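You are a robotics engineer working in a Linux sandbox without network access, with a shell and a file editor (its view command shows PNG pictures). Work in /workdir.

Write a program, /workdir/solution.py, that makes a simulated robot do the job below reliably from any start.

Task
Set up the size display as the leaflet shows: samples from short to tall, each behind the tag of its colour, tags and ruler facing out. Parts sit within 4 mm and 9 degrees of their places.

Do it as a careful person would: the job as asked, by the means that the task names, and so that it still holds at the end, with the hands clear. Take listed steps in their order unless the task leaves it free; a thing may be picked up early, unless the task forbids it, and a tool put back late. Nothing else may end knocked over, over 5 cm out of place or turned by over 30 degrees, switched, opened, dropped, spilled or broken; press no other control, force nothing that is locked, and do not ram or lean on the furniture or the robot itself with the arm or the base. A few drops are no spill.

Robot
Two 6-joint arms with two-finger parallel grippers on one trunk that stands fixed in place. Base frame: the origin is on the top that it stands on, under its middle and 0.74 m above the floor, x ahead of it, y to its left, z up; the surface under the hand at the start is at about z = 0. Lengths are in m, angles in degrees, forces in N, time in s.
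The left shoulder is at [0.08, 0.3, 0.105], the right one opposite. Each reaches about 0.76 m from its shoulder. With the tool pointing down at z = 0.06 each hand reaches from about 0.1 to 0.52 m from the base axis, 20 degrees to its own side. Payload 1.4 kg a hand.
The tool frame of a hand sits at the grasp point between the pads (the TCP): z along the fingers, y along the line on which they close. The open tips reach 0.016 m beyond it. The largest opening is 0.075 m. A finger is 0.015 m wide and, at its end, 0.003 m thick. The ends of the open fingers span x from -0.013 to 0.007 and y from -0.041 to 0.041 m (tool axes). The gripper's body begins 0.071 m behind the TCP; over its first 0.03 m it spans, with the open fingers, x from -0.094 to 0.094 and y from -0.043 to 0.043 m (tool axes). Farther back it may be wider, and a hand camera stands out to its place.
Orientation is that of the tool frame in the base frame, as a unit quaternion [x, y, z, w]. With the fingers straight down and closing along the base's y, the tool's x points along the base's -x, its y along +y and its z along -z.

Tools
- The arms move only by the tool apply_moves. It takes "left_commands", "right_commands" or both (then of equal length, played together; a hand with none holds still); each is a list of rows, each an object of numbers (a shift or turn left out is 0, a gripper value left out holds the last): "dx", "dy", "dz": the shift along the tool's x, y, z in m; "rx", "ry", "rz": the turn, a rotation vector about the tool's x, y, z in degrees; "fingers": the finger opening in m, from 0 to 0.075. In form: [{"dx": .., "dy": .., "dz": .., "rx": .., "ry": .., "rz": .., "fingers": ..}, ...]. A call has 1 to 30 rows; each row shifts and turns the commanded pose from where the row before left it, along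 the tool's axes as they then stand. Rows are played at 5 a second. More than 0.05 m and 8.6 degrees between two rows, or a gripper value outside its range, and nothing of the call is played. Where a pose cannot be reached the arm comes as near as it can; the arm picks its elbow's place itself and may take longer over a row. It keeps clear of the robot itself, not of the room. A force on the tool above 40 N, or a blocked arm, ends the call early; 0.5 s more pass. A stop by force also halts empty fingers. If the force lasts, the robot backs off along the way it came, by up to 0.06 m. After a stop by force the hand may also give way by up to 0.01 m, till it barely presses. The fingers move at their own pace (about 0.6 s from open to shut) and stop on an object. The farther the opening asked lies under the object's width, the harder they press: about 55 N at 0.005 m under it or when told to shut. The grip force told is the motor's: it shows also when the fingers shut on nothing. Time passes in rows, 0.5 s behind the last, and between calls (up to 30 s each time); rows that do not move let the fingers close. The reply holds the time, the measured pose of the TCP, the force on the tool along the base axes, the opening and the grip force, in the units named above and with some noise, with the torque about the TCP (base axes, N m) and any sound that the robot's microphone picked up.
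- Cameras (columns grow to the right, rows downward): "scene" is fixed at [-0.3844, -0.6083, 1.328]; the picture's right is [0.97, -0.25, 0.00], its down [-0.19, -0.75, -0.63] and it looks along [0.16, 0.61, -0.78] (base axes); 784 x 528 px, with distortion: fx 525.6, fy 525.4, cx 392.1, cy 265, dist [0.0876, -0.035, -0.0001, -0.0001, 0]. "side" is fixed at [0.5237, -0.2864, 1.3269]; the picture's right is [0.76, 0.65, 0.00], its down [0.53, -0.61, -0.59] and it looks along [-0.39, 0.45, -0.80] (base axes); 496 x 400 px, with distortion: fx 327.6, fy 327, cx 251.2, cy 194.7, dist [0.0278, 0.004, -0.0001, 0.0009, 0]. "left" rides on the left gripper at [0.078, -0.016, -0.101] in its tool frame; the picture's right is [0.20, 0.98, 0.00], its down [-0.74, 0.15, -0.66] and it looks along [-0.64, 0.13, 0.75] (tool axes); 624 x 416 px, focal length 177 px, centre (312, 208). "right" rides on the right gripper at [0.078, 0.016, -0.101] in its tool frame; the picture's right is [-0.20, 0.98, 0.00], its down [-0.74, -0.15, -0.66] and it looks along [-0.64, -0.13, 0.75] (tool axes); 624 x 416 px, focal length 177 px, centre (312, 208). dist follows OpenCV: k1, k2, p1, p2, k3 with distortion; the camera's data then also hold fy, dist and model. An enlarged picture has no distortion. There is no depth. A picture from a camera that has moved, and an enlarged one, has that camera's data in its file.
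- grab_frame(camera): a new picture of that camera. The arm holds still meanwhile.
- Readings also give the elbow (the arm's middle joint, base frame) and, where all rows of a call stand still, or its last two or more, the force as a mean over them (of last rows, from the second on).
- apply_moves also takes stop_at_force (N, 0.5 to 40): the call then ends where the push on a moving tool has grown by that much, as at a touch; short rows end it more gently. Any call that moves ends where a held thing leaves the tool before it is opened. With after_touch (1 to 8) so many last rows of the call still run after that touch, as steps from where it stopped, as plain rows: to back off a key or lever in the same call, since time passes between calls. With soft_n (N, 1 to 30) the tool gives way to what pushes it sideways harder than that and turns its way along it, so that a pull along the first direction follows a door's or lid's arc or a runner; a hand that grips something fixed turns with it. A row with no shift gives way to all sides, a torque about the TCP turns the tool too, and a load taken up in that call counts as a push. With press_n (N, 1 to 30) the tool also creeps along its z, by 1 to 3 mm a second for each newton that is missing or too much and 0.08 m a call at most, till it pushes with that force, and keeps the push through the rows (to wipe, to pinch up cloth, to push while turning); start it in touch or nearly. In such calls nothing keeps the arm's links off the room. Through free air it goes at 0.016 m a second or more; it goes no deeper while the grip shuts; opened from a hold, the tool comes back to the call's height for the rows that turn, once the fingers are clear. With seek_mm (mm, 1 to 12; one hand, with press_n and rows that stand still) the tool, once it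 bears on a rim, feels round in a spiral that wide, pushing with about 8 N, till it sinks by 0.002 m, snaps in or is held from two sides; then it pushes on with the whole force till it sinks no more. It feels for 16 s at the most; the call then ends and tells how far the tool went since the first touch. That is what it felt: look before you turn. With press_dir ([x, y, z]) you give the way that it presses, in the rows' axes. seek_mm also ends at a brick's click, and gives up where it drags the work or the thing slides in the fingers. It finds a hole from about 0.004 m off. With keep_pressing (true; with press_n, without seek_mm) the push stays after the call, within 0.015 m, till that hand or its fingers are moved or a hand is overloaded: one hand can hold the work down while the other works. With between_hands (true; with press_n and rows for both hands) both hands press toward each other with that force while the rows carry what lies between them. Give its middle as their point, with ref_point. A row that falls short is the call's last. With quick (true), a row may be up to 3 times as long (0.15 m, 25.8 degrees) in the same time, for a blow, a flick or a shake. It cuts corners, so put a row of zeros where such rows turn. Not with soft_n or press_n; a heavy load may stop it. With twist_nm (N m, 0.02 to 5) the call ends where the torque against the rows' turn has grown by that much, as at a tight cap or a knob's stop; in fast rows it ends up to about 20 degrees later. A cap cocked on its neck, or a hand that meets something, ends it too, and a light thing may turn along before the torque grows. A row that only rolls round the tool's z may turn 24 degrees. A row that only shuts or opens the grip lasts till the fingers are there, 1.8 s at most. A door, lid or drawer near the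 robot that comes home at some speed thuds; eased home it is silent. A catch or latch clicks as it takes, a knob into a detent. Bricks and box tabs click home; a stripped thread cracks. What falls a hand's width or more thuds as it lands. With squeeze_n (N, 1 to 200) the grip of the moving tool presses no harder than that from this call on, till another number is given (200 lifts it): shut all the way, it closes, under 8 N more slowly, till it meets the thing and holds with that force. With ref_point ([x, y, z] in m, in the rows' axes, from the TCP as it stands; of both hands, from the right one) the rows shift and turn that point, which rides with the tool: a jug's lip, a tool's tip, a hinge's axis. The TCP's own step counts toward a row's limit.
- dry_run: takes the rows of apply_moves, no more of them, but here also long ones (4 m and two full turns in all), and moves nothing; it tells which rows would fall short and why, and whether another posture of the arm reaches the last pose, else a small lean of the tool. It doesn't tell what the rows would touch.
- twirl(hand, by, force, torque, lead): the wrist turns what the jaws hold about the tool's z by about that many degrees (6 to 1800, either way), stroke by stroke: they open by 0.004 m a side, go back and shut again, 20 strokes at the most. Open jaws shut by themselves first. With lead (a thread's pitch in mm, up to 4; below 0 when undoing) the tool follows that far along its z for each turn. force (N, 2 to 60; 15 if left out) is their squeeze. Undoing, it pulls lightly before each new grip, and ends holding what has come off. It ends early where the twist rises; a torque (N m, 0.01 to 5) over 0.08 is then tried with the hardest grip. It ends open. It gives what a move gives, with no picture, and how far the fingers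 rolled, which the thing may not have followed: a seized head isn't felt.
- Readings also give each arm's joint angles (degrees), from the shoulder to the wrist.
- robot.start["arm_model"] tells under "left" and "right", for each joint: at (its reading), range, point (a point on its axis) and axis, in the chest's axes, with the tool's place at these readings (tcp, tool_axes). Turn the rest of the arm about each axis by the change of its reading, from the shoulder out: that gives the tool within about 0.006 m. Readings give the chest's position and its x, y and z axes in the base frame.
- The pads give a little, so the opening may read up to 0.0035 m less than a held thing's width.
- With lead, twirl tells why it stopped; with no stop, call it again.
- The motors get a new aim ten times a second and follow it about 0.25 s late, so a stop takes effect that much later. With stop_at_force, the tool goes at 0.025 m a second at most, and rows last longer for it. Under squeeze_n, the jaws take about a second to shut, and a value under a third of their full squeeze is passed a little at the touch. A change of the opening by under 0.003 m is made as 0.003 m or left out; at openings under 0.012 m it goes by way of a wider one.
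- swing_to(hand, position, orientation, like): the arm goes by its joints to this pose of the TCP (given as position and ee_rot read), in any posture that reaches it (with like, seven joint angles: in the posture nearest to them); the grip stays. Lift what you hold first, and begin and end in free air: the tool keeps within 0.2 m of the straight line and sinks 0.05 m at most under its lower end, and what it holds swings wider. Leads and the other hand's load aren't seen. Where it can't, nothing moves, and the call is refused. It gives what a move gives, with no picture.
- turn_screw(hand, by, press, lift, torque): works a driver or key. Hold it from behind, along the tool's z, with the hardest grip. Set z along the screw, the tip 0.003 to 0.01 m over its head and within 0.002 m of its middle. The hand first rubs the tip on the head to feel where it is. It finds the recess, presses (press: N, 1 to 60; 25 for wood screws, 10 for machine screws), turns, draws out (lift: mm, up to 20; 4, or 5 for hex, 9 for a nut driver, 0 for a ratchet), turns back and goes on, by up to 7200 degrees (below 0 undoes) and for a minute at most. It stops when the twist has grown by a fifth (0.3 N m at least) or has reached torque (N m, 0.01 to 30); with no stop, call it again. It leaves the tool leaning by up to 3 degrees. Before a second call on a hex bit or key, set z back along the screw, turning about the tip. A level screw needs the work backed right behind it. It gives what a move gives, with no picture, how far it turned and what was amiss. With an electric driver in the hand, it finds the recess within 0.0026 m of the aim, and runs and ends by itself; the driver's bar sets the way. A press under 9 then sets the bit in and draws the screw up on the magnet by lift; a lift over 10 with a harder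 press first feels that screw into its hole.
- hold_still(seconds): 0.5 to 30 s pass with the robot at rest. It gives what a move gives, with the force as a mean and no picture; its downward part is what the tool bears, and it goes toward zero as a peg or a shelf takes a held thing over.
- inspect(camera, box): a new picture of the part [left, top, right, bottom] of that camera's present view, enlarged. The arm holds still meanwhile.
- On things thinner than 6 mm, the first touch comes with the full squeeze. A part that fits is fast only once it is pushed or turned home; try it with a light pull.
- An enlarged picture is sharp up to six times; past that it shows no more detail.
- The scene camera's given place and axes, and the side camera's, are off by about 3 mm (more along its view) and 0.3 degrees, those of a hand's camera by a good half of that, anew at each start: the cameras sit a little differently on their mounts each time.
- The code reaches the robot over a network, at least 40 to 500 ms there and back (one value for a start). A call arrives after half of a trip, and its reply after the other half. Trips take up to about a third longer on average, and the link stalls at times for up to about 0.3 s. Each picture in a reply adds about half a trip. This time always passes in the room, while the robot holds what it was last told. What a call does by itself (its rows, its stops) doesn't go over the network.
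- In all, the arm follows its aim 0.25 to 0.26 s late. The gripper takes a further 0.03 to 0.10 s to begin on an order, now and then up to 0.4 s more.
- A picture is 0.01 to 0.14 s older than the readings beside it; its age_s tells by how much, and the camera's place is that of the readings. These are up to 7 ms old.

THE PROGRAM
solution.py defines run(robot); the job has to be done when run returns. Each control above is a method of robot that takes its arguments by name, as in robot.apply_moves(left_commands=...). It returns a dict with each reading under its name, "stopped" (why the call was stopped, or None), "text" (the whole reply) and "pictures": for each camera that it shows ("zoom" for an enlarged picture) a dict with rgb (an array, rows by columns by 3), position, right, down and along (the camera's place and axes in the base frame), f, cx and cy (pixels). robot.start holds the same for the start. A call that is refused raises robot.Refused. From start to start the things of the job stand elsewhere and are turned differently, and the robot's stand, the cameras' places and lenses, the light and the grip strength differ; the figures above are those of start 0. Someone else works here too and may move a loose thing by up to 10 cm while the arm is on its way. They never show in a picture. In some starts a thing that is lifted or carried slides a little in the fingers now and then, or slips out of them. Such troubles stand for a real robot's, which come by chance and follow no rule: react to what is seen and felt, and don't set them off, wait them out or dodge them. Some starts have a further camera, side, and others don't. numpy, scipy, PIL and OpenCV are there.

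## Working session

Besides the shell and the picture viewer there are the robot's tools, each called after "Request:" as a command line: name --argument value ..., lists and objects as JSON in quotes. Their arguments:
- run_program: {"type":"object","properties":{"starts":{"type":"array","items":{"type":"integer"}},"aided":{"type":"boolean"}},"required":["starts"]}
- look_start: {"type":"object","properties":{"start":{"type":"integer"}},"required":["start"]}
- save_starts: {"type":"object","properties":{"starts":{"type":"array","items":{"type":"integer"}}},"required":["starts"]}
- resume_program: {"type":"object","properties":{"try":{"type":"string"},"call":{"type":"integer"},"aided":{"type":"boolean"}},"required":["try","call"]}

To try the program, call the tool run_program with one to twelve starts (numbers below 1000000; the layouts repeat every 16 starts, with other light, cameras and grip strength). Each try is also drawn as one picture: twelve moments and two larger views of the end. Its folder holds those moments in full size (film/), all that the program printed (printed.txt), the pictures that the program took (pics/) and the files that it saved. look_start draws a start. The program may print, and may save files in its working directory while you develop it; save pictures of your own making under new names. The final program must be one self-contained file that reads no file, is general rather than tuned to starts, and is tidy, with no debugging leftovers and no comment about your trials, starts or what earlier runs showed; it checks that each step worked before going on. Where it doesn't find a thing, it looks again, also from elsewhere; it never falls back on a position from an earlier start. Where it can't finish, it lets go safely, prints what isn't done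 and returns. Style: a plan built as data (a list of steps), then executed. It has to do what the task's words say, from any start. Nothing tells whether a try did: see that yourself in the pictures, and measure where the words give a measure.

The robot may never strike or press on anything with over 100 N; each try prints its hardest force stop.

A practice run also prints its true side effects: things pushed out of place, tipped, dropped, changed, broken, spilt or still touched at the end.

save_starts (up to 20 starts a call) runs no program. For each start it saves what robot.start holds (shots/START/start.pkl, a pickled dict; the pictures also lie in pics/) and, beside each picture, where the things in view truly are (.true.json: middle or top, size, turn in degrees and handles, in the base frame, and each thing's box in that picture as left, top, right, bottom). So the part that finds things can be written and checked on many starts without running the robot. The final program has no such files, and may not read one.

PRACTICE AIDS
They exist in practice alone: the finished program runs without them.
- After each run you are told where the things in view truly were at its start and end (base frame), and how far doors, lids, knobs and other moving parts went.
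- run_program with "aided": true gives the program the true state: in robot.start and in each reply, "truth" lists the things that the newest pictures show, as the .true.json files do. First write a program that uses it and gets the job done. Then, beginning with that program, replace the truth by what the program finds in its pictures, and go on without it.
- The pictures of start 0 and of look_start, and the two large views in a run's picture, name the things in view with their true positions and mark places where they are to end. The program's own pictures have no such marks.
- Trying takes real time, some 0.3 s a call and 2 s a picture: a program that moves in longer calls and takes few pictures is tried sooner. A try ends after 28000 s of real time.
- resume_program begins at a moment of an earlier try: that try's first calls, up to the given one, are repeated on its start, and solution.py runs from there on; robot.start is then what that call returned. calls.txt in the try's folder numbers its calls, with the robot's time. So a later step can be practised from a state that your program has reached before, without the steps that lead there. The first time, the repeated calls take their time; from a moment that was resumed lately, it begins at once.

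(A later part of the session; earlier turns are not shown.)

```bash
cd /workdir; cat src/00_head.py src/10_geometry.py src/20_arm.py src/30_shapes.py
```

```text
"""Set up the size display: plinths, samples from short to tall, ruler and tags.

The hand cameras find the things and, from views of the board, the errors of the arms' readings.
Every part is then looked at, taken, measured in the hand, fitted into its seat and checked.
Lengths are in m and angles in radians; a frame is a 4 x 4 matrix.
"""
import itertools
from contextlib import suppress
from dataclasses import dataclass, field
from functools import cache, cached_property, reduce

import cv2
import numpy as np
from scipy import ndimage
from scipy.optimize import least_squares, linear_sum_assignment
from scipy.sparse.csgraph import dijkstra
from scipy.spatial import ConvexHull
from scipy.spatial.transform import Rotation

MM = 1e-3
DEG = np.pi / 180
X, Y, Z = 0, 1, 2
U = np.array([MM] * 3 + [DEG] * 3)  # dbg


class Failed(Exception):
    """A step did not work; the message says why."""


class Lost(Failed):
    """A thing is not where it was thought to be."""

    def __init__(self, thing):
        super().__init__(f"the {thing.name} is not where it was")
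        self.thing = thing
# ---------------------------------------------------------------- geometry

def shift(x=0.0, y=0.0, z=0.0):
    T = np.tile(np.eye(4), np.broadcast(x, y, z).shape + (1, 1))
    T[..., X, 3], T[..., Y, 3], T[..., Z, 3] = x, y, z
    return T


def turn(axis, angle):
    T = np.tile(np.eye(4), np.shape(angle) + (1, 1))
    i, j = (axis + 1) % 3, (axis + 2) % 3
    T[..., i, i] = T[..., j, j] = np.cos(angle)
    T[..., j, i], T[..., i, j] = np.sin(angle), -np.sin(angle)
    return T


def standing(x, y, yaw=0.0, z=0.0):
    return shift(x, y, z) @ turn(Z, yaw)


def inv(T):
    return np.linalg.inv(T)


def twist(v):
    """The frame for a shift and a rotation vector."""
    v = np.asarray(v, float)
    T = shift(v[..., 0], v[..., 1], v[..., 2])
    T[..., :3, :3] = Rotation.from_rotvec(v[..., 3:].reshape(-1, 3)).as_matrix().reshape(v.shape[:-1] + (3, 3))
    return T


def untwist(T):
    angles = Rotation.from_matrix(T[..., :3, :3].reshape(-1, 3, 3)).as_rotvec()
    return np.concatenate([T[..., :3, 3], angles.reshape(T.shape[:-2] + (3,))], -1)


def apply(T, points):
    return np.asarray(points) @ np.swapaxes(T[..., :3, :3], -1, -2) + (T[..., None, :3, 3] if T.ndim > 2 else T[:3, 3])


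def norm(v):
    return np.sqrt(np.einsum("...i,...i", v, v))


def unit(v):
    return v / np.maximum(norm(v), 1e-12)[..., None]


def heading(T):
    return np.arctan2(T[..., Y, X], T[..., X, X])


def lean(T):
    return np.arccos(np.clip(T[..., Z, Z], -1, 1))


def ramp(value, low, high):
    return np.clip((value - low) / (high - low), 0, 1)


def spread_in(pose, deviations):
    """The covariance of a pose's twist, given six standard deviations in the frame that the pose is seen from."""
    back = pose[:3, :3].T
    carry = np.block([[back, -back @ np.cross(np.eye(3), pose[:3, 3])], [np.zeros((3, 3)), back]])
    return carry @ np.diag(np.square(deviations)) @ carry.T
# ---------------------------------------------------------------- arms

# Joints, from the shoulder out: yaw, shoulder, elbow, pitch, side, roll.
SIDES = {"left": 1, "right": -1}
TOOL_DOWN = turn(Y, np.pi)
WRIST_TO_TCP = np.array([0.044, 0, 0.1663])
LOWEST = np.array([-146, -86, 4, -87, -86, -116.5]) * DEG
HIGHEST = np.array([146, 116, 173, 87, 86, 116.5]) * DEG
FRICTION = np.array([0.25, 0.75, 0.5, 0.52, 0.52, 0.48]) * DEG    # how far a moving joint trails its aim
STIFFNESS = np.array([80, 80, 80, 10, 10, 10])      # N m per radian
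OPEN = 0.075

# The errors of an arm's readings, with their likely sizes.
OFFSET, BASE, TOOL, CAMERA, SAG, PLAY = (slice(*ends) for ends in itertools.pairwise((0, 6, 12, 15, 18, 22, 28)))
ERROR_SIZE = np.r_[np.array([1, 1, 1, 3, 3, 3]) * DEG, 3 * MM, 3 * MM, 6 * MM, np.array([1, 1, 0.3]) * DEG,
                   [3 * MM] * 3, [0.2 * DEG] * 3, np.array([0.05, 0.1, 0.5, 0.5]) * DEG, [0.1 * DEG] * 6]


def links(q):
    """The frames of upper arm, forearm, wrist and tool, seen from the foot of the arm's first joint."""
    q = np.moveaxis(q, -1, 0)
    upper = turn(Z, q[0]) @ shift(0.02) @ turn(Y, q[1])
    fore = upper @ shift(z=0.264) @ turn(Y, q[2] - np.pi / 2)
    wrist = fore @ shift(0.245, 0, 0.06) @ turn(Y, q[3] - np.pi / 2)
    return upper, fore, wrist, wrist @ shift(z=-0.074) @ turn(X, q[4]) @ turn(Z, q[5]) @ TOOL_DOWN @ shift(*WRIST_TO_TCP)


def joints_for(tool):
    """The joints that give these tool frames (seen as in links); NaN where they are too far."""
    x, y, z = np.moveaxis(tool[..., :3, 3] - tool[..., :3, :3] @ WRIST_TO_TCP, -1, 0)
    yaw = np.arctan2(y, x)
    M = turn(Z, -yaw) @ tool @ TOOL_DOWN
    tilt = np.arctan2(M[..., X, Z], M[..., Z, Z])
    out, up = np.hypot(x, y) - 0.02 + 0.074 * np.sin(tilt), z + 0.074 * np.cos(tilt)
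    upper, fore = 0.264, np.hypot(0.245, 0.06)
    with np.errstate(invalid="ignore"):
        bend = np.arccos((out ** 2 + up ** 2 - upper ** 2 - fore ** 2) / (2 * upper * fore))
    shoulder = np.arctan2(out, up) - np.arctan2(fore * np.sin(bend), upper + fore * np.cos(bend))
    elbow = bend + np.arctan2(0.06, 0.245)
    return np.stack([yaw, shoulder, elbow, tilt - shoulder - elbow + np.pi,
                     np.arcsin(np.clip(-M[..., Y, Z], -1, 1)), np.arctan2(M[..., Y, X], M[..., Y, Y])], -1)


def weight_torques(q):
    """Roughly what the arm's own weight asks of the shoulder, elbow, pitch and side joints (N m)."""
    upper, fore, wrist, _ = links(q * [0, 1, 1, 1, 1, 1])
    hand = wrist @ shift(z=-0.074) @ turn(X, q[..., 4]) @ shift(z=-0.08)
    pitch = 7 * (hand - wrist)[..., X, 3] - 0.4 * wrist[..., X, Z]
    elbow = pitch + 17 * (wrist - fore)[..., X, 3]
    return np.stack([elbow + 28 * (fore - upper)[..., X, 3], elbow, pitch,
                     -7 * hand[..., Y, 3] * wrist[..., Z, Z]], -1)


def raised(yaw, side=0.0, roll=0.0):
    """Joint positions with the hand drawn in, high above everything on the bench."""
    return np.array([yaw, -30, 90, 85, side, roll]) * DEG


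class Arm:
    """One arm. `read` and `aim` are its measured and commanded joints; `error` turns readings into true poses."""

    def __init__(self, robot, hand):
        self.robot, self.hand, self.side = robot, hand, SIDES[hand]
        self.foot = shift(0.06, 0.3 * self.side, 0.105)
        self.parked = raised(60 * self.side)
        self.error = np.zeros(len(ERROR_SIZE))
        self.gains = np.ones(3)
        self.note(robot.start)
        self.aim = self.read.copy()
        self.opening = OPEN
        self.barred = []      # joint positions that the robot would not take

    def note(self, reply):
        j = np.radians(reply[f"{self.hand}_joint angles"])
        s = self.side
        tool = links(np.array([-s * j[0], j[1], j[3], j[4], s * (j[5] - np.pi / 2), s * j[6]]))[-1]
        tool[:3, 3] = reply[f"{self.hand}_position"] - self.foot[:3, 3]
        self.read = joints_for(tool)
        self.width = reply[f"{self.hand}_width"]

    def true_links(self, q, pull=0.0, error=None):
        """The links in the base frame for these readings; `pull` is the aim's lead over them."""
        error = self.error if error is None else error
        true = q + error[..., OFFSET] + error[..., PLAY] * np.clip(pull / FRICTION, -1, 1)
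        true[..., 1:5] += error[..., SAG] * weight_torques(q)
        foot = self.foot @ twist(error[..., BASE])
        *arm, tool = (foot @ link for link in links(true))
        return *arm, tool @ shift(*np.moveaxis(error[..., TOOL], -1, 0))

    def mount(self, error=None):
        """The camera's frame in the tool's."""
        return MOUNTS[self.hand] @ twist(np.r_[0, 0, 0, (self.error if error is None else error)[CAMERA]])

    def tool(self, q=None):
        if q is None:
            return self.true_links(self.read, self.aim - self.read)[-1]
        return self.true_links(q)[-1]

    def solve(self, tool):
        """The readings at which the tool truly has these poses; NaN where it can't."""
        true = joints_for(inv(self.foot @ twist(self.error[BASE])) @ tool @ shift(*-self.error[TOOL]))
        q = true - self.error[OFFSET]
        q[..., 1:5] -= self.error[SAG] * weight_torques(q)
        return np.where(((q > LOWEST) & (q < HIGHEST)).all(-1, keepdims=True), q, np.nan)

    def play(self, aims, fingers=None, **options):
        """Send one row for each aim, or more where a step is too long for one."""
        aims = np.vstack([self.aim, aims])
        while True:
            tools = links(aims)[-1]
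            steps = untwist(inv(tools[:-1]) @ tools[1:])
            long = np.flatnonzero((norm(steps[:, :3]) > 0.045) | (norm(steps[:, 3:]) > 8.3 * DEG))
            if not len(long):
                break
            aims = np.insert(aims, long + 1, (aims[long] + aims[long + 1]) / 2, axis=0)
        rows = [dict(zip(("dx", "dy", "dz", "rx", "ry", "rz"), map(float, step / [1, 1, 1, DEG, DEG, DEG])))
                for step in steps]
        if fingers is not None:
            rows[0]["fingers"] = self.opening = float(np.clip(fingers, 0, OPEN))
        for first in range(0, len(rows), 30):
            reply = self.robot.apply_moves(**{f"{self.hand}_commands": rows[first:first + 30]}, **options)
            self.note(reply)
            if reply["stopped"] or any("out of reach" in key for key in reply):
                self.aim = self.read.copy()
                if not reply["stopped"]:
                    self.barred.append(aims[min(norm(aims - self.read).argmin() + 1, len(aims) - 1)])
                raise Failed(f"the {self.hand} arm stopped short ({reply['stopped'] or 'out of reach'})")
        self.aim = aims[-1]
        return reply

    def follow(self, path, push=0.0, **options):
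        """Pass through these joint positions, a row each, with the aim ahead by the joints' friction and the push."""
        if np.isnan(path).any():
            raise Failed(f"the {self.hand} arm cannot reach")
        lag, aims = np.clip((self.aim - self.read - push) / FRICTION, -1, 1), []
        for q, step in zip(path, np.diff(path, axis=0, prepend=self.read[None])):
            lag = np.clip(lag + step / (0.02 * DEG), -1, 1)
            aims.append(q + lag * FRICTION + push)
        return self.play(aims + aims[-1:], **options)

    def travel(self, waypoints, pace=1.0, **options):
        """Go through these joint positions, easing in and out."""
        corners = np.vstack([self.read, waypoints])
        cost = np.abs(np.diff(corners, axis=0)) * np.array([1.6, 1.6, 1.4, 1, 1, 0.8]) / (7 * DEG * pace)
        along = np.r_[0, np.cumsum(norm(cost) + 1e-9)]
        t = np.linspace(0, 1, int(along[-1] * 1.3) + 4)[1:]
        eased = along[-1] * (t - 0.45 * np.sin(2 * np.pi * t) / np.pi)
        return self.follow(np.stack([np.interp(eased, along, joint) for joint in corners.T], -1), **options)

    def levers(self, point):
        """How a point of the tool moves with each joint."""
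        return (apply(self.tool(self.read + 1e-6 * np.eye(6)), [point])[:, 0] - apply(self.tool(self.read), point)) / 1e-6

    def glide(self, tool, speed=0.03, point=(0, 0, 0), force=(0, 0, 0)):
        """Go straight to a pose nearby, turning about a point of the tool, which pushes with this force."""
        start = self.tool(self.read) @ shift(*point)
        step = untwist(inv(start) @ tool @ shift(*point))
        t = np.linspace(0, 1, int(max(norm(step[:3]), 0.15 * norm(step[3:])) / (0.2 * speed)) + 4)[1:]
        tools = start @ twist(np.sin(t * np.pi / 2)[:, None] * step) @ inv(shift(*point))
        return self.follow(self.solve(tools), self.levers(point) @ force / STIFFNESS)

    def creep(self, steps, point):
        """Turn some joints a little further, leaving alone those that would hardly move the point.

        Where something holds the tool back, each call adds to the push.
        """
        moving = np.abs(steps) * np.maximum(norm(self.levers(point)), 0.06) > 0.3 * MM
        lead = np.sign(steps) * np.maximum(np.sign(steps) * (self.aim - self.read), 0.7 * FRICTION)
        aim = np.where(moving, self.read + steps + lead, self.aim)
        return self.play([*np.linspace(self.aim, aim, 4)[1:], aim])

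    def home_in(self, tool, point, tolerance):
        """Correct the pose till a point of the tool is where it should be."""
        for _ in range(6):
            if norm(apply(self.tool(), point) - apply(tool, point)) < tolerance:
                break
            steps = self.solve(tool) - self.solve(self.tool())
            if np.isnan(steps).any():
                raise Failed(f"the {self.hand} arm cannot reach")
            self.creep(steps, point)

    def nudge(self, point, way):
        """Shift a point of the tool a little, mostly by wrist and shoulder. The big joints never ease off upward."""
        levers, ease = self.levers(point), np.array([0.03, 1, 0.03, 4, 4, 0])
        steps = ease * (levers @ np.linalg.solve(levers.T * ease @ levers + 1e-5 * np.eye(3), way))
        steps[1:3] *= steps[1:3] * levers[1:3, Z] < 0
        self.creep(steps, point)

    def sway(self, point, force, push=(0, 0, 0)):
        """Let a point of the tool push to and fro with this force, and for good with that one."""
        levers = self.levers(point)
        aim, swing = self.aim + levers @ push / STIFFNESS, levers @ force / STIFFNESS
        swing[3:5] += np.clip(swing[3:5] / (0.5 * DEG), -1, 1) * FRICTION[3:5]
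        self.play([*aim + np.array([0.4, 0.8, 1, 0.4, -0.4, -0.8, -1, -0.4, 0.4, 0.6, 0, 0])[:, None] * swing])

    def wiggle(self, point, force):
        """Circle the wrist a little while a point of the tool pushes harder by this force."""
        aim = self.aim + self.levers(point) @ force / STIFFNESS
        phase = np.arange(12)[:, None] * np.pi / 2 + [0, 0, 0, 0, np.pi / 2, np.pi / 4]
        self.play([*aim + np.sin(phase) * FRICTION * [0, 0, 0, 4, 4, 2.5], aim, aim])

    def set_fingers(self, opening, **options):
        return self.play([self.aim], opening, **options)
# ---------------------------------------------------------------- shapes

# What a pixel can show. Each is one bit, so that a surface may look like several of them.
WOOD, GREEN, DARK, GREY, BROWN, RED, PURPLE, YELLOW, ORANGE, TEAL, BLUE, PRINT, SEEN = (1 << bit for bit in range(13))
BLACK = DARK | GREY
UP = np.array([0.0, 0, 1])


def outside(beyond):
    """The signed distance from a box, given how far beyond it a point is along each axis."""
    return norm(np.maximum(beyond, 0)) + np.minimum(reduce(np.maximum, np.moveaxis(beyond, -1, 0)), 0)


class Solid:
    """A convex piece of a thing."""

    def __init__(self, corners, colour=0):
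        self.corners, self.colour = np.array(corners, float), colour
        self.planes = np.unique(ConvexHull(self.corners).equations.round(7), axis=0)

    def distance(self, points):
        return (points @ self.planes[:, :3].T + self.planes[:, 3]).max(-1)

    @cached_property
    def wires(self):
        """Points on the lines between all corners."""
        return np.vstack([np.linspace(a, b, int(norm(b - a) / (6 * MM)) + 2) for a, b in itertools.combinations(self.corners, 2)])

    def outline(self, eye):
        return []

    def hides(self, eye, points, margin):
        """Whether the piece, grown by the margin, lies between the eye and each point."""
        at_eye = self.planes[:, :3] @ eye + self.planes[:, 3] - margin
        rate = (points - eye) @ self.planes[:, :3].T
        crossing = -at_eye / np.where(np.abs(rate) < 1e-12, 1e-12, rate)
        return np.where(rate < 0, crossing, 0).max(-1) < np.minimum(np.where(rate < 0, 1, crossing).min(-1), 1)


class Block(Solid):
    def __init__(self, length, width, bottom, top, colour):
        self.half = np.array([length, width, top - bottom]) * MM / 2
        self.middle = UP * (top + bottom) * MM / 2
        super().__init__(self.middle + self.half * list(itertools.product((-1, 1), repeat=3)), colour)

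    def distance(self, points):
        return outside(np.abs(points - self.middle) - self.half)

    def outline(self, eye):
        """Points on the silhouette as the eye sees it, with the edges' directions and a way out of the piece."""
        axes, rows = np.eye(3), []
        for k, a, b in itertools.product(range(3), (-1, 1), (-1, 1)):
            first, second = a * axes[k - 1], b * axes[k - 2]
            middle = self.middle + (first + second) * self.half
            if ((eye - middle) @ first > 0) != ((eye - middle) @ second > 0):
                count = int(np.clip(self.half[k] / (1.5 * MM), 2, 28))
                rows += [(middle + t * self.half * axes[k], axes[k], unit(first + second))
                         for t in (np.arange(count) + 0.5) / count * 1.8 - 0.9]
        return rows


class Rod(Solid):
    def __init__(self, radius, bottom, top, colour):
        self.radius, self.ends = radius * MM, (bottom * MM, top * MM)
        ring = self.radius / np.cos(np.pi / 12) * self.spokes(np.arange(12) * np.pi / 6)
        super().__init__([point + UP * z for point in ring for z in self.ends], colour)
        self.planes[:, 3] += np.where(np.abs(self.planes[:, Z]) < 0.5, 0.035 * self.radius, 0)

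    @staticmethod
    def spokes(angles):
        return np.stack([np.cos(angles), np.sin(angles), np.zeros_like(angles)], -1)

    def distance(self, points):
        return outside(np.stack([norm(points[..., :2]) - self.radius,
                                 np.maximum(self.ends[0] - points[..., Z], points[..., Z] - self.ends[1])], -1))

    def outline(self, eye):
        toward = np.arctan2(eye[Y], eye[X])
        seen = np.arccos(min(self.radius / max(norm(eye[:2]), 1e-9), 1))
        count = int(np.clip((self.ends[1] - self.ends[0]) / (3 * MM), 2, 14))
        rows = [(out * self.radius + UP * z, UP, out) for out in self.spokes(toward + np.array([-seen, seen]))
                for z in np.linspace(*self.ends, count + 2)[1:-1] if seen > 0.2]
        for z, way in zip(self.ends, (-1, 1)):
            for out in self.spokes(toward + (np.arange(24) + 0.5) * np.pi / 12):
                point = out * self.radius + UP * z
                if ((eye - point) @ out > 0) != ((eye[Z] - z) * way > 0):
                    rows.append((point, np.cross(UP, out), unit(out + way * UP)))
        return rows


def square_rim(x, y, length, width, z):
    rows = []
    for out in Rod.spokes(np.arange(4) * np.pi / 2):
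        along, half = np.cross(UP, out), np.array([length, width, 0]) / 2
        steps = np.linspace(-0.75, 0.75, 6) if np.abs(along) @ half > 5 else [0]
        rows += [((np.array([x, y, z]) + (out + t * along) * half) * MM, along, out) for t in steps]
    return rows


def round_rim(radius, z):
    return [((out * radius + UP * z) * MM, np.cross(UP, out), out) for out in Rod.spokes(np.arange(24) * np.pi / 12)]


@dataclass(eq=False)
class Shape:
    """A thing's pieces, around its upright axis with z = 0 at its foot, and the rims of the holes in its top."""
    solids: list
    rims: list = field(default_factory=list)
    turns: int = 1      # ways to stand that serve equally; 0 for a round thing
    holds: tuple = ()   # heights down to which the fingertips may come to take it (mm)

    def __post_init__(self):
        self.corners = np.vstack([solid.corners for solid in self.solids])
        self.height = self.corners[:, Z].max()
        self.radius = norm(self.corners[:, :2]).max()
        self.colour = self.solids[0].colour

    def distance(self, points):
        return np.min([solid.distance(points) for solid in self.solids], axis=0)

    @cached_property
    def skin(self):
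        """Points all over the surface, some 12 mm apart."""
        left = np.vstack([solid.wires for solid in self.solids])
        left, points = np.vstack([self.corners, left[self.distance(left) > -1 * MM]]), []
        while len(left):
            points.append(left[0])
            left = left[norm(left - left[0]) > 12 * MM]
        return np.array(points)

    def edges(self, eye):
        """Points, directions, ways out and inner colours (0 at a rim) of the edges that the eye sees."""
        rows = [(*row, solid.colour) for solid in self.solids for row in solid.outline(eye)]
        rows += [(*row, 0) for row in self.rims if eye[Z] > self.height]
        points, along, out, colours = (np.array(column) for column in zip(*rows))
        keep = np.ones(len(points), bool)
        for solid in self.solids if len(self.solids) > 1 else ():
            keep &= ~solid.hides(eye, eye + 3 * (points + 1.0 * MM * out - eye), 0.0)
        return points[keep], along[keep], out[keep], colours[keep]


PLACES = [-85 + 53 * k for k in range(5)]      # along the board and the rack, from the ruler's end (mm)
RULER_PLACE = -135
BOARD = Shape([Block(320, 110, 0, 28, GREEN)],
              [row for x in PLACES for row in square_rim(x, 20, 37.15, 37.15, 28) + square_rim(x, -40, 37.1, 4.9, 28)]
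              + square_rim(RULER_PLACE, 20, 28.9, 3.6, 28))
RACK = Shape([Block(320, 40, 0, 24, BROWN)], turns=2)
RACK_SEATS = [shift(RULER_PLACE * MM, 0, 4 * MM)] + [shift(x * MM, 0, 12 * MM) for x in PLACES]
TRAY = Shape([Block(180, 100, 0, 20, BROWN)], turns=2)
LEAFLET = Shape([Block(420, 1, 0, 297, PRINT),     # the sheet and the easel behind it, before they lean back
                 Solid([(x * MM, y * MM, z * MM) for x in (-145, 145) for y, z in ((2, 5), (2, 292), (170, 90))])])
LEAFLET_LEAN = turn(X, -27 * DEG)
PLINTH = Shape([Block(36, 36, 0, 28, BLACK)], round_rim(11.5, 28), turns=4, holds=(14,))
RULER = Shape([Block(28, 3, 0, 165, RED)], holds=(75, 95, 115))
SAMPLES = {     # from short to tall
    "key light": Shape([Rod(11, 0, 41, PURPLE), Rod(12.9, 42, 54, BLACK)], turns=0, holds=(37,)),
    "pill capsule": Shape([Rod(11, 0, 46, YELLOW), Rod(12, 47, 59, YELLOW), Rod(4, 59, 68, YELLOW)], turns=0, holds=(43,)),
    "match case": Shape([Rod(11, 0, 64, ORANGE), Rod(14.4, 65, 83, ORANGE)], turns=0, holds=(64,)),
    "monocular": Shape([Rod(11, 0, 28, TEAL), Rod(13, 34, 76, TEAL), Rod(10.6, 76, 88, BLACK),
                        Rod(12.5, 92, 99, BLACK)], turns=0, holds=(56,)),
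    "penlight": Shape([Rod(11, 0, 29, BLUE), Rod(9.5, 34, 92, BLUE), Rod(12, 102, 122, BLACK)], turns=0, holds=(101,)),
}
TAGS = {name: Shape([Block(36, 4, 0, 40, shape.colour)], holds=(20,)) for name, shape in SAMPLES.items()}

# A finger, in mm: its outline in the tool's x and z, with its thickness there; and the gripper's body.
FINGER = [(-1, 16, 2.5), (11, 16, 2.5), (-15, 0, 4), (-33, -20, 11), (-58, -40, 19), (11, -55, 26), (-98, -53, 26),
          (-98, -70, 26), (11, -70, 26)]
FINGERS = {s: Solid([(x * MM, s * y * MM, z * MM) for x, z, thick in FINGER for y in (0, thick)]) for s in (-1, 1)}
BODY = Solid(np.array(list(itertools.product((-98, 11), (-50, 50), (-200, -62)))) * MM)
UPPER_ARM = Shape([Block(78, 52, 0, 264, 0)])
FOREARM = Shape([Block(320, 70, -40, 100, 0)])
SHOULDER = Shape([Block(102, 42, -105, 43, 0)])
MOUNTS = {"left": twist(np.r_[np.array([77.8, -16.2, -100.6]) * MM, np.array([-34.35, -27.95, 74.72]) * DEG]),
          "right": twist(np.r_[np.array([77.9, 16.3, -99.9]) * MM, np.array([-29.5, -36.25, 96.85]) * DEG])}


@dataclass(eq=False)
class Thing:
    name: str
    shape: Shape
    pose: np.ndarray = None
    berth: float = 0.0      # extra room to leave round it

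    def distance(self, points):
        return self.shape.distance(apply(inv(self.pose), points))

    def hides(self, eye, points, margin):
        back = inv(self.pose)
        return np.any([solid.hides(apply(back, eye), apply(back, points), margin) for solid in self.shape.solids], axis=0)


class Group:
    """A holder and the things that stand in it, as one shape in the holder's frame."""

    def __init__(self, things):
        self.members = [Thing(thing.name, thing.shape, inv(things[0].pose) @ thing.pose) for thing in things]
        self.corners = np.vstack([apply(member.pose, member.shape.corners) for member in self.members])

    def edges(self, eye):
        rows = []
        for member in self.members:
            points, along, out, colours = member.shape.edges(apply(inv(member.pose), eye))
            points, along, out = apply(member.pose, points), along @ member.pose[:3, :3].T, out @ member.pose[:3, :3].T
            keep = np.ones(len(points), bool)
            for other in self.members:
                if other is not member:
                    keep &= ~other.hides(eye, points + 2 * MM * unit(eye - points), 1 * MM)
            rows.append((points[keep], along[keep], out[keep], colours[keep]))
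        return [np.concatenate(column) for column in zip(*rows)]
```

```bash
cd /workdir; cat src/40_vision.py src/45_search.py src/50_calibration.py
```

```text
# ---------------------------------------------------------------- pictures

LOOKS = [   # hue in degrees, saturation, value
    (WOOD, (32, 52), (0.16, 0.6), (70, 999)), (WOOD, (32, 85), (0.07, 0.4), (200, 999)),
    (GREEN, (88, 185), (0.07, 0.36), (70, 999)), (BROWN, (8, 32), (0.1, 0.58), (35, 180)),
    (DARK, (0, 359.99), (0, 0.5), (0, 72)), (GREY, (0, 359.99), (0, 0.12), (50, 999)),
    (RED, (335, 14), (0.48, 1), (35, 999)), (ORANGE, (12, 29), (0.55, 1), (55, 999)),
    (YELLOW, (34, 64), (0.56, 1), (55, 999)), (TEAL, (100, 198), (0.22, 1), (20, 999)),
    (TEAL, (55, 170), (0.15, 1), (20, 115)), (BLUE, (205, 248), (0.33, 1), (25, 999)),
    (PURPLE, (255, 350), (0.14, 0.75), (25, 999))]
BLANK = {"rgb": np.zeros((416, 624, 3), np.uint8), "f": 177.0, "cx": 312.0, "cy": 208.0}


def colours_of(rgb, gains):
    """What each pixel of a picture looks like."""
    balanced = np.where(rgb < 250, np.minimum(rgb * gains, 255), 255).astype(np.float32)
    hue, saturation, value = cv2.split(cv2.cvtColor(cv2.GaussianBlur(balanced, (0, 0), 0.7), cv2.COLOR_RGB2HSV))
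    bits = np.zeros(hue.shape, np.uint16)
    for colour, (first, last), (palest, fullest), (darkest, brightest) in LOOKS:
        bits[((hue - first) % 360 <= (last - first) % 360) & (saturation >= palest) & (saturation <= fullest)
             & (value >= darkest) & (value <= brightest)] |= colour
    pen = np.ones((11, 11), np.uint8)
    pale = ((saturation < 0.15) & (value > 110)).astype(np.uint8)
    sheet = cv2.morphologyEx(cv2.morphologyEx(pale, cv2.MORPH_CLOSE, pen), cv2.MORPH_OPEN, pen) > 0
    ink = sheet & (cv2.morphologyEx(value, cv2.MORPH_BLACKHAT, pen) > 0.1 * value)
    printed = sheet & (cv2.blur(ink.astype(np.float32), (25, 25)) > 0.02)
    return np.where(printed, bits & ~np.uint16(WOOD) | PRINT, bits)


def whiteness(pictures):
    """The gains that make the pale things in these pictures (wall, paper) grey."""
    pixels = np.vstack([rgb[::6, ::6].reshape(-1, 3) for rgb in pictures]).astype(float)
    pixels = pixels[(pixels.max(1) > 90) & (pixels.max(1) < 250)]
    gains = np.ones(3)
    for spread in (0.3, 0.18, 0.12):
        balanced = pixels * gains
        pale = np.median((pixels / pixels.mean(1, keepdims=True))[np.ptp(balanced, axis=1) < spread * balanced.max(1)], 0)
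        gains = 1 / pale
    return gains


class View:
    """A picture from a hand's camera, with the arm's state when it was taken."""

    def __init__(self, arm, picture=BLANK, q=None):
        self.arm, self.q, self.pull, self.width = arm, arm.read if q is None else q, arm.aim - arm.read, arm.width
        self.rgb, self.f, self.centre = picture["rgb"], picture["f"], np.array([picture["cx"], picture["cy"]])
        self.size = np.array(self.rgb.shape[1::-1])
        self.locate()

    @cached_property
    def colours(self):
        return colours_of(self.rgb, self.arm.gains)

    def locate(self):
        """Work out where the camera was, and the pieces of the robot that may stand in its way."""
        upper, _, _, self.tool = self.arm.true_links(self.q, self.pull)
        self.camera = self.tool @ self.arm.mount()
        self.blinds = [(finger, self.tool @ shift(y=s * self.width / 2)) for s, finger in FINGERS.items()]
        self.blinds += [(BODY, self.tool), (UPPER_ARM.solids[0], upper), (SHOULDER.solids[0], standing(*upper[:2, 3], self.q[0], upper[Z, 3]))]
        self.__dict__.pop("looks", None)

    def project(self, points, camera=None):
        camera = self.camera if camera is None else camera
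        x, y, z = np.moveaxis(np.tensordot(points - camera[:3, 3], camera[:3, :3], 1), -1, 0)
        ahead = z > 0.01
        scale = self.f / np.maximum(z, 0.01)
        return np.stack([np.where(ahead, side * scale + middle, -1e4) for side, middle in zip((x, y), self.centre)], -1)

    def inside(self, uv, border=0):
        return ((uv > border) & (uv < self.size - border)).all(-1)

    def at(self, image, uv):
        u, v = (np.clip(uv[..., k], 0, self.size[k] - 1).astype(int) for k in (0, 1))
        return image.take(v * self.size[0] + u)

    @cached_property
    def looks(self):
        """The colours of the pixels, all marked SEEN, but none where the robot covers them or on the border."""
        covered = np.zeros(self.rgb.shape[:2], np.uint8)
        for solid, frame in self.blinds:
            uv = self.project(apply(frame, solid.wires))
            if self.inside(uv, -5000).any():
                cv2.fillConvexPoly(covered, cv2.convexHull(uv[self.inside(uv, -5000)].astype(np.int32)), 1)
        clear = ndimage.maximum_filter(covered, int(0.05 * self.f) | 1) == 0
        return np.pad(((self.colours | SEEN) * clear)[1:-1, 1:-1], 1)

    def shows(self, points):
        return self.at(self.looks, self.project(points))

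    def hidden(self, points, things, margin=2 * MM):
        eye = self.camera[:3, 3]
        points = points + 2.5 * margin * unit(eye - points)
        hidden = np.zeros(len(points), bool)
        for solid, frame in self.blinds:
            back = inv(frame)
            hidden |= solid.hides(apply(back, eye), apply(back, points), 2.5 * MM)
        for thing in things:
            hidden |= thing.hides(eye, points, margin)
        return hidden

    def find_edges(self, shape, pose, reach, things, lenient=False):
        """Where the shape's edges really lie, sought up to `reach` pixels across them; if lenient, also where they glare.

        Gives for each edge point in sight its offset in pixels (NaN where none is found), and how
        that offset changes with a twist of the pose.
        """
        points, along, out, colours = shape.edges(apply(inv(pose), self.camera[:3, 3]))
        uv = self.project(apply(pose, points))
        keep = self.inside(uv, 4)
        keep[keep] = ~self.hidden(apply(pose, points[keep]), things)
        if not keep.any():
            return np.zeros(0), np.zeros((0, 6))
        points, along, out, colours, uv = points[keep], along[keep], out[keep], colours[keep], uv[keep]
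        slopes = np.stack([self.project(apply(pose, points + 1e-5 * axis)) - uv for axis in np.eye(3)], -1) / 1e-5
        tangent = unit(np.einsum("nij,nj->ni", slopes, along))
        normal = tangent[:, ::-1] * [1, -1]
        normal *= np.where(np.einsum("ni,nij,nj->n", normal, slopes, out) < 0, -1, 1)[:, None]
        steps = np.arange(-reach - 4, reach + 4.01, 0.5)
        line = uv[:, None] + normal[:, None] * steps[:, None]
        profile = sum(cv2.remap(self.rgb, (line + side * tangent[:, None] - 0.5).astype(np.float32), None,
                                cv2.INTER_LINEAR, borderMode=cv2.BORDER_REPLICATE).astype(np.float32) for side in (-1, 0, 1))
        change = ndimage.gaussian_filter1d(profile / 3, 1.6, axis=1, order=1) * 2
        rim = colours[:, None] == 0
        strength = np.where(rim, np.maximum(change.mean(-1), 0), norm(change))
        own = ndimage.uniform_filter1d((self.at(self.colours, line) & colours[:, None] > 0).astype(float), 5, axis=1)
        fitting = np.where(rim, 1, np.maximum(np.roll(own, 5, 1) * (1 - 0.75 * np.roll(own, -5, 1)), 0.14 * lenient))
        peaks = (strength >= np.roll(strength, 1, 1)) & (strength > np.roll(strength, -1, 1)) & (np.abs(steps) <= reach)
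        score = peaks * fitting * np.sqrt(strength) * (strength > 2) * np.exp(-(steps / reach) ** 2) * self.inside(line, 2)
        rows, best = np.arange(len(uv)), np.clip(score.argmax(1), 1, len(steps) - 2)
        before, top, after = (strength[rows, best + k] for k in (-1, 0, 1))
        offsets = steps[best] + 0.25 * (before - after) / np.minimum(before - 2 * top + after, -1e-6)
        pull = np.einsum("ni,nij->nj", normal, slopes)
        return np.where(score[rows, best] > 0.3, offsets, np.nan), np.hstack([pull, np.cross(points, pull)])


def look(arm, points=None):
    """A new view from the arm's camera: all of it, or the part around these points, enlarged."""
    if points is None:
        return View(arm, arm.robot.grab_frame(camera=arm.hand)["pictures"][arm.hand])
    whole = View(arm)
    uv = np.clip(whole.project(points), 0, whole.size)
    size = 2 * np.ceil(np.clip((np.ptp(uv, axis=0) + 12) / [6, 4], 20, 104).max()) * np.array([3, 2])
    corner = np.clip((uv.min(0) + uv.max(0) - size) // 2, 0, whole.size - size)
    return View(arm, arm.robot.inspect(camera=arm.hand, box=[int(v) for v in (*corner, *corner + size)])["pictures"]["zoom"])


@dataclass
class Fit:
    pose: np.ndarray
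    support: float          # the share of the edge points in sight that lie on edges of the pictures
    count: int              # how many those are
    knowledge: np.ndarray   # what the pictures tell of the pose's twist, as an inverse covariance


def fit(shape, views, pose, spread, things=(), reach=8 * MM, slack=0.0, lenient=False):
    """Move the pose till the shape's edges lie on those in the views.

    `spread` is how far off it is likely to be (a twist's covariance, or its six standard deviations), `reach`
    how far edges are sought at first, and `slack` how well the views agree with each other.
    """
    anchor = pose
    prior = np.diag(1 / np.square(spread)) if np.ndim(spread) == 1 else inv(spread)
    for shrink in (1, 0.7, 0.45, 0.25, 0.12, 0.0):
        offsets, slopes, widths = [], [], []
        for view in views:
            scale = view.f / norm(pose[:3, 3] - view.camera[:3, 3])
            pixels = max(2.5, (reach * shrink + 1.5 * slack) * scale)
            found, slope = view.find_edges(shape, pose, min(pixels, 70), things, lenient)
            offsets.append(found), slopes.append(slope), widths.append(np.full(len(found), pixels / 4))
        offsets, slopes, widths = np.concatenate(offsets), np.vstack(slopes), np.concatenate(widths)
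        in_sight, found = len(offsets), np.isfinite(offsets)
        offsets, slopes, widths = offsets[found], slopes[found], widths[found]
        step, away = np.zeros(6), untwist(inv(anchor) @ pose)
        for softness in (3, 2, 1.4, 1, 1):
            misfit = offsets - slopes @ step
            weights = 1 / (1 + (misfit / (softness * widths)) ** 2) ** 2 / (2 * widths) ** 2
            knowledge = slopes.T * weights @ slopes
            step = np.linalg.solve(knowledge + prior, slopes.T @ (weights * offsets) - prior @ away)
        pose = pose @ twist(step)
    count = int((np.abs(offsets - slopes @ step) < 2 * widths).sum())
    return Fit(pose, count / max(in_sight, 1), count, knowledge)
# ---------------------------------------------------------------- finding things

CELL = 5 * MM
GRID = np.stack(np.meshgrid(np.arange(-0.05, 0.78, CELL), np.arange(-1.2, 1.2, CELL), [0.0], indexing="ij"), -1)[:, :, 0]


def tally(views, points, colour):
    """How many views show the colour at each point, and how many have the point in sight."""
    shown = np.array([view.shows(points) for view in views])
    return [np.count_nonzero(shown & wanted, axis=0) for wanted in (colour, SEEN)]


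def votes(views, points, colour):
    agree, asked = tally(views, points, colour)
    return agree / (asked + 1)


def matches(maps, template, yaws):
    """How well a template (a function of x and y, with a layer for each map) matches at each cell and yaw."""
    span = np.arange(-60, 61) * CELL
    offsets = np.stack(np.meshgrid(span, span, indexing="ij"), -1)
    return np.stack([sum(cv2.filter2D(image.astype(np.float32), -1, layer, borderType=cv2.BORDER_CONSTANT) for image, layer
                         in zip(maps, template(*np.moveaxis(offsets @ turn(Z, yaw)[:2, :2], -1, 0)))) for yaw in yaws], -1)


def best_match(scores, yaws):
    i, j, k = np.unravel_index(scores.argmax(), scores.shape)
    return standing(*GRID[i, j, :2], yaws[k])


def best_oblong(image, shape):
    """Where the top of a block covers most of a map over GRID, with least of it around."""
    def template(x, y):
        beyond = np.maximum(np.abs(x) - shape.solids[0].half[X], np.abs(y) - shape.solids[0].half[Y])
        inner, ring = beyond < 0, (beyond >= 0) & (beyond < 0.025)
        return [inner / inner.sum() - 0.6 * ring / ring.sum()]

    yaws = np.arange(0, 180, 3) * DEG
    return best_match(matches([image], template, yaws), yaws)


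def best_views(views, shape, pose, things, count=6):
    """The views that show most of a thing at this pose."""
    points = apply(pose, (shape.corners[::3] + shape.corners.mean(0)) / 2)
    worth = []
    for view in views:
        seen = view.shows(points) > 0
        if seen.any():
            seen &= ~view.hidden(points, things)
        ray = points[0] - view.camera[:3, 3]
        slant = min(norm(unit(ray)[:2]), 0.55) ** 2     # from straight above, things glare and their sides fade
        worth.append(seen.mean() ** 2 * np.sqrt(view.f) / norm(ray) * slant)
    return [views[k] for k in np.argsort(worth)[::-1][:count] if worth[k] > 0]


def sliding(pose, along, yaw, up=0.3 * MM, tilt=0.1 * DEG):
    """The covariance of the twist of a thing that may have slid and turned on a level top."""
    return spread_in(shift(*-pose[:3, 3]) @ pose, [along, along, up, tilt, tilt, yaw])


def settle(shape, views, pose, things, reach=10 * MM, yaw=10 * DEG):
    """Fit a thing that rests near this pose to the views that show it best."""
    views = best_views(views, shape, pose, things)
    if not views:
        return Fit(pose, 0, 0, np.zeros((6, 6)))
    return fit(shape, views, pose, sliding(pose, reach, yaw), things, reach, slack=2 * MM)


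def search(shape, views, rest, things, allowed, tries=5):
    """Fits of a thing that rests in this way on one of the allowed cells, the best first."""
    body = apply(rest, np.vstack([solid.corners for solid in shape.solids if solid.colour == shape.colour]))
    rest = shift(*-body.mean(0)[:2]) @ rest
    low, high = body[:, Z].min(), body[:, Z].max()
    scores = []
    for colour in (DARK, BLACK) if shape.colour == BLACK else (shape.colour,):
        image = np.zeros(allowed.shape)
        image[allowed] = np.mean([votes(views, GRID[allowed] + UP * (low + t * (high - low)), colour) for t in (0.3, 0.55, 0.8)], 0)
        about = ndimage.uniform_filter(image, 17) / (ndimage.uniform_filter(allowed * 1.0, 17) + 1e-6)
        scores.append(ndimage.gaussian_filter(image, 1) - about * (1.5 if colour & DARK else 0.5))
    image = np.max(scores, axis=0)
    peaks = (image == ndimage.maximum_filter(image, 7)) & (image > 0.06) & allowed
    for thing in things:
        peaks[peaks] = thing.distance(GRID[peaks] + UP * (low + high) / 2) > 2 * MM
    upright = abs(rest[Z, Z]) > 0.9
    yaws = np.arange(0, 360 // shape.turns, 30) if upright and shape.turns else [0] if upright else np.arange(0, 360, 30)
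    fits = []
    for x, y, _ in GRID[peaks][np.argsort(-image[peaks])[:tries]]:
        fits.append(max((settle(shape, views, standing(x, y, yaw * DEG) @ rest, things, yaw=15 * DEG if len(yaws) > 1 else 1e-4)
                         for yaw in yaws), key=merit))
    return sorted(fits, key=merit, reverse=True)


def merit(seen):
    return seen.support * seen.count / (seen.count + 15)


def find_leaflets(views, things):
    """A leaflet is a leaning sheet of print with none beside, above or below it."""
    heights = np.array([-0.03, 0.03, 0.09, 0.15, 0.21, 0.26, 0.33])      # along the sheet
    levels = apply(LEAFLET_LEAN, UP * heights[:, None])

    def template(x, y):
        for height, (_, back, _) in zip(heights, levels):
            line = np.abs(y - back) < CELL
            sheet, beside = line & (np.abs(x) < 0.2), line & (np.abs(x) > 0.22) & (np.abs(x) < 0.27)
            yield (sheet / sheet.sum() - 0.7 * beside / beside.sum()) / 5 if 0 < height < 0.297 else -0.3 * sheet / sheet.sum()

    yaws, found = np.arange(-120, -59, 3) * DEG, []
    scores = matches([votes(views, GRID + UP * z, PRINT) for z in levels[:, Z]], template, yaws)
    while scores.max() > 0.35:
        pose = best_match(scores, yaws)
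        scores[norm(GRID - pose[:3, 3]) < 0.35] = 0
        seen = settle(LEAFLET, views, pose @ LEAFLET_LEAN, things, 50 * MM, 4 * DEG)
        seen = settle(LEAFLET, views, seen.pose, things, 25 * MM, 4 * DEG)
        if seen.support > 0.45:
            found.append(Thing("leaflet", LEAFLET, seen.pose, berth=8 * MM))
    return found
# ---------------------------------------------------------------- calibration

def align_wrist(arm, views, board, move_board):
    """A first estimate of the wrist's errors: turn it till the board's top covers the green of the views."""
    x, y = np.meshgrid(np.linspace(-0.2, 0.2, 26), np.linspace(-0.096, 0.096, 13))
    points = np.stack([x, y, np.full_like(x, BOARD.height)], -1).reshape(-1, 3)
    depth = (np.abs(points) - BOARD.solids[0].half)[:, :2].max(1)
    q, pull = np.array([view.q for view in views]), np.array([view.pull for view in views])

    def unpack(x):
        error = arm.error.copy()
        error[OFFSET] = x[:6]
        return error, board @ standing(*x[6:] * move_board)

    def misfit(x, greens, blur):
        error, pose = unpack(x)
        cameras = arm.true_links(q, pull, error)[-1] @ arm.mount()
        rows = [x[:6] / ERROR_SIZE[OFFSET], x[6:] / 0.05]
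        for view, camera, (green, clear) in zip(views, cameras, greens):
            uv = view.project(apply(pose, points), camera)
            known, seen = (ndimage.map_coordinates(image, uv.T[::-1] - 0.5, order=1) for image in (clear, green))
            rows.append(3 * (seen - known * ramp(-depth, -1.2 * blur, 1.2 * blur)))
        return np.concatenate(rows)

    x = np.r_[arm.error[OFFSET], 0, 0, 0]
    for blur in (0.025, 0.01):
        greens = [[cv2.GaussianBlur(image.astype(np.float32), (0, 0), blur * view.f / 0.45)
                   for image in (view.looks & GREEN > 0, view.looks > 0)] for view in views]
        x = least_squares(misfit, x, args=(greens, blur), x_scale=0.01, max_nfev=15).x
    arm.error, board = unpack(x)
    for view in views:
        view.locate()
    return board


def calibrate(views, board, reach, shape=BOARD, things=()):
    """Refine the board's pose and the arms' errors till all views of the board agree. Gives the pose."""
    spread = reach / 2 * np.array([1, 1, 1, 4, 4, 4])
    noise = np.diag(np.r_[[0.4 * MM] * 3, [0.08 * DEG] * 3] ** 2)
    sights = {}
    for view in views:
        seen = fit(shape, [view], board, spread, things, reach)
        if seen.count >= 40 and seen.support > 0.45:
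            trust = inv(inv(seen.knowledge + np.eye(6)) + noise)
            sights.setdefault(view.arm, []).append((view.q, view.pull, inv(view.camera) @ seen.pose,
                                                    np.linalg.cholesky((trust + trust.T) / 2).T))
    if not sights:
        raise Failed("the display board is not in sight")
    sights = {arm: [np.array(column) for column in zip(*rows)] for arm, rows in sights.items()}

    def misfit(x):
        pose, rows = board @ standing(*x[:3]), []
        for (arm, (q, pull, seen, weight)), error in zip(sights.items(), x[3:].reshape(len(sights), -1)):
            cameras = arm.true_links(q, pull, error)[-1] @ arm.mount(error)
            off = np.einsum("nij,nj->ni", weight, untwist(inv(cameras @ seen) @ pose))
            rows += [(off / (1 + norm(off)[:, None] ** 2 / 12) ** 0.3).ravel(), error / ERROR_SIZE]
        return np.concatenate(rows)

    x = least_squares(misfit, np.concatenate([np.zeros(3)] + [arm.error for arm in sights]),
                      x_scale=np.concatenate([[0.01] * 3] + [ERROR_SIZE] * len(sights)), max_nfev=12).x
    for arm, error in zip(sights, x[3:].reshape(len(sights), -1)):
        arm.error = error
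    for view in views:
        view.locate()
    return board @ standing(*x[:3])


def find_board(views):
    """Find the board in views of an arm whose errors are not known yet, and learn these from it."""
    wide = [view for view in views if view.f < 200]
    board = best_oblong(votes(wide, GRID + UP * BOARD.height, GREEN), BOARD)
    for order, arm in enumerate(dict.fromkeys(view.arm for view in views)):
        board = align_wrist(arm, [view for view in wide if view.arm is arm], board, move_board=order == 0)
    for view in views:
        view.locate()
    board = calibrate(views, board, 12 * MM, Shape(BOARD.solids))
    ways = [board, board @ turn(Z, np.pi)]
    rims = [sum(fit(BOARD, [view], way, [1.5 * MM] * 3 + [0.4 * DEG] * 3, reach=3 * MM).count for view in views) for way in ways]
    return calibrate(views, ways[np.argmax(rims)], 5 * MM)
```

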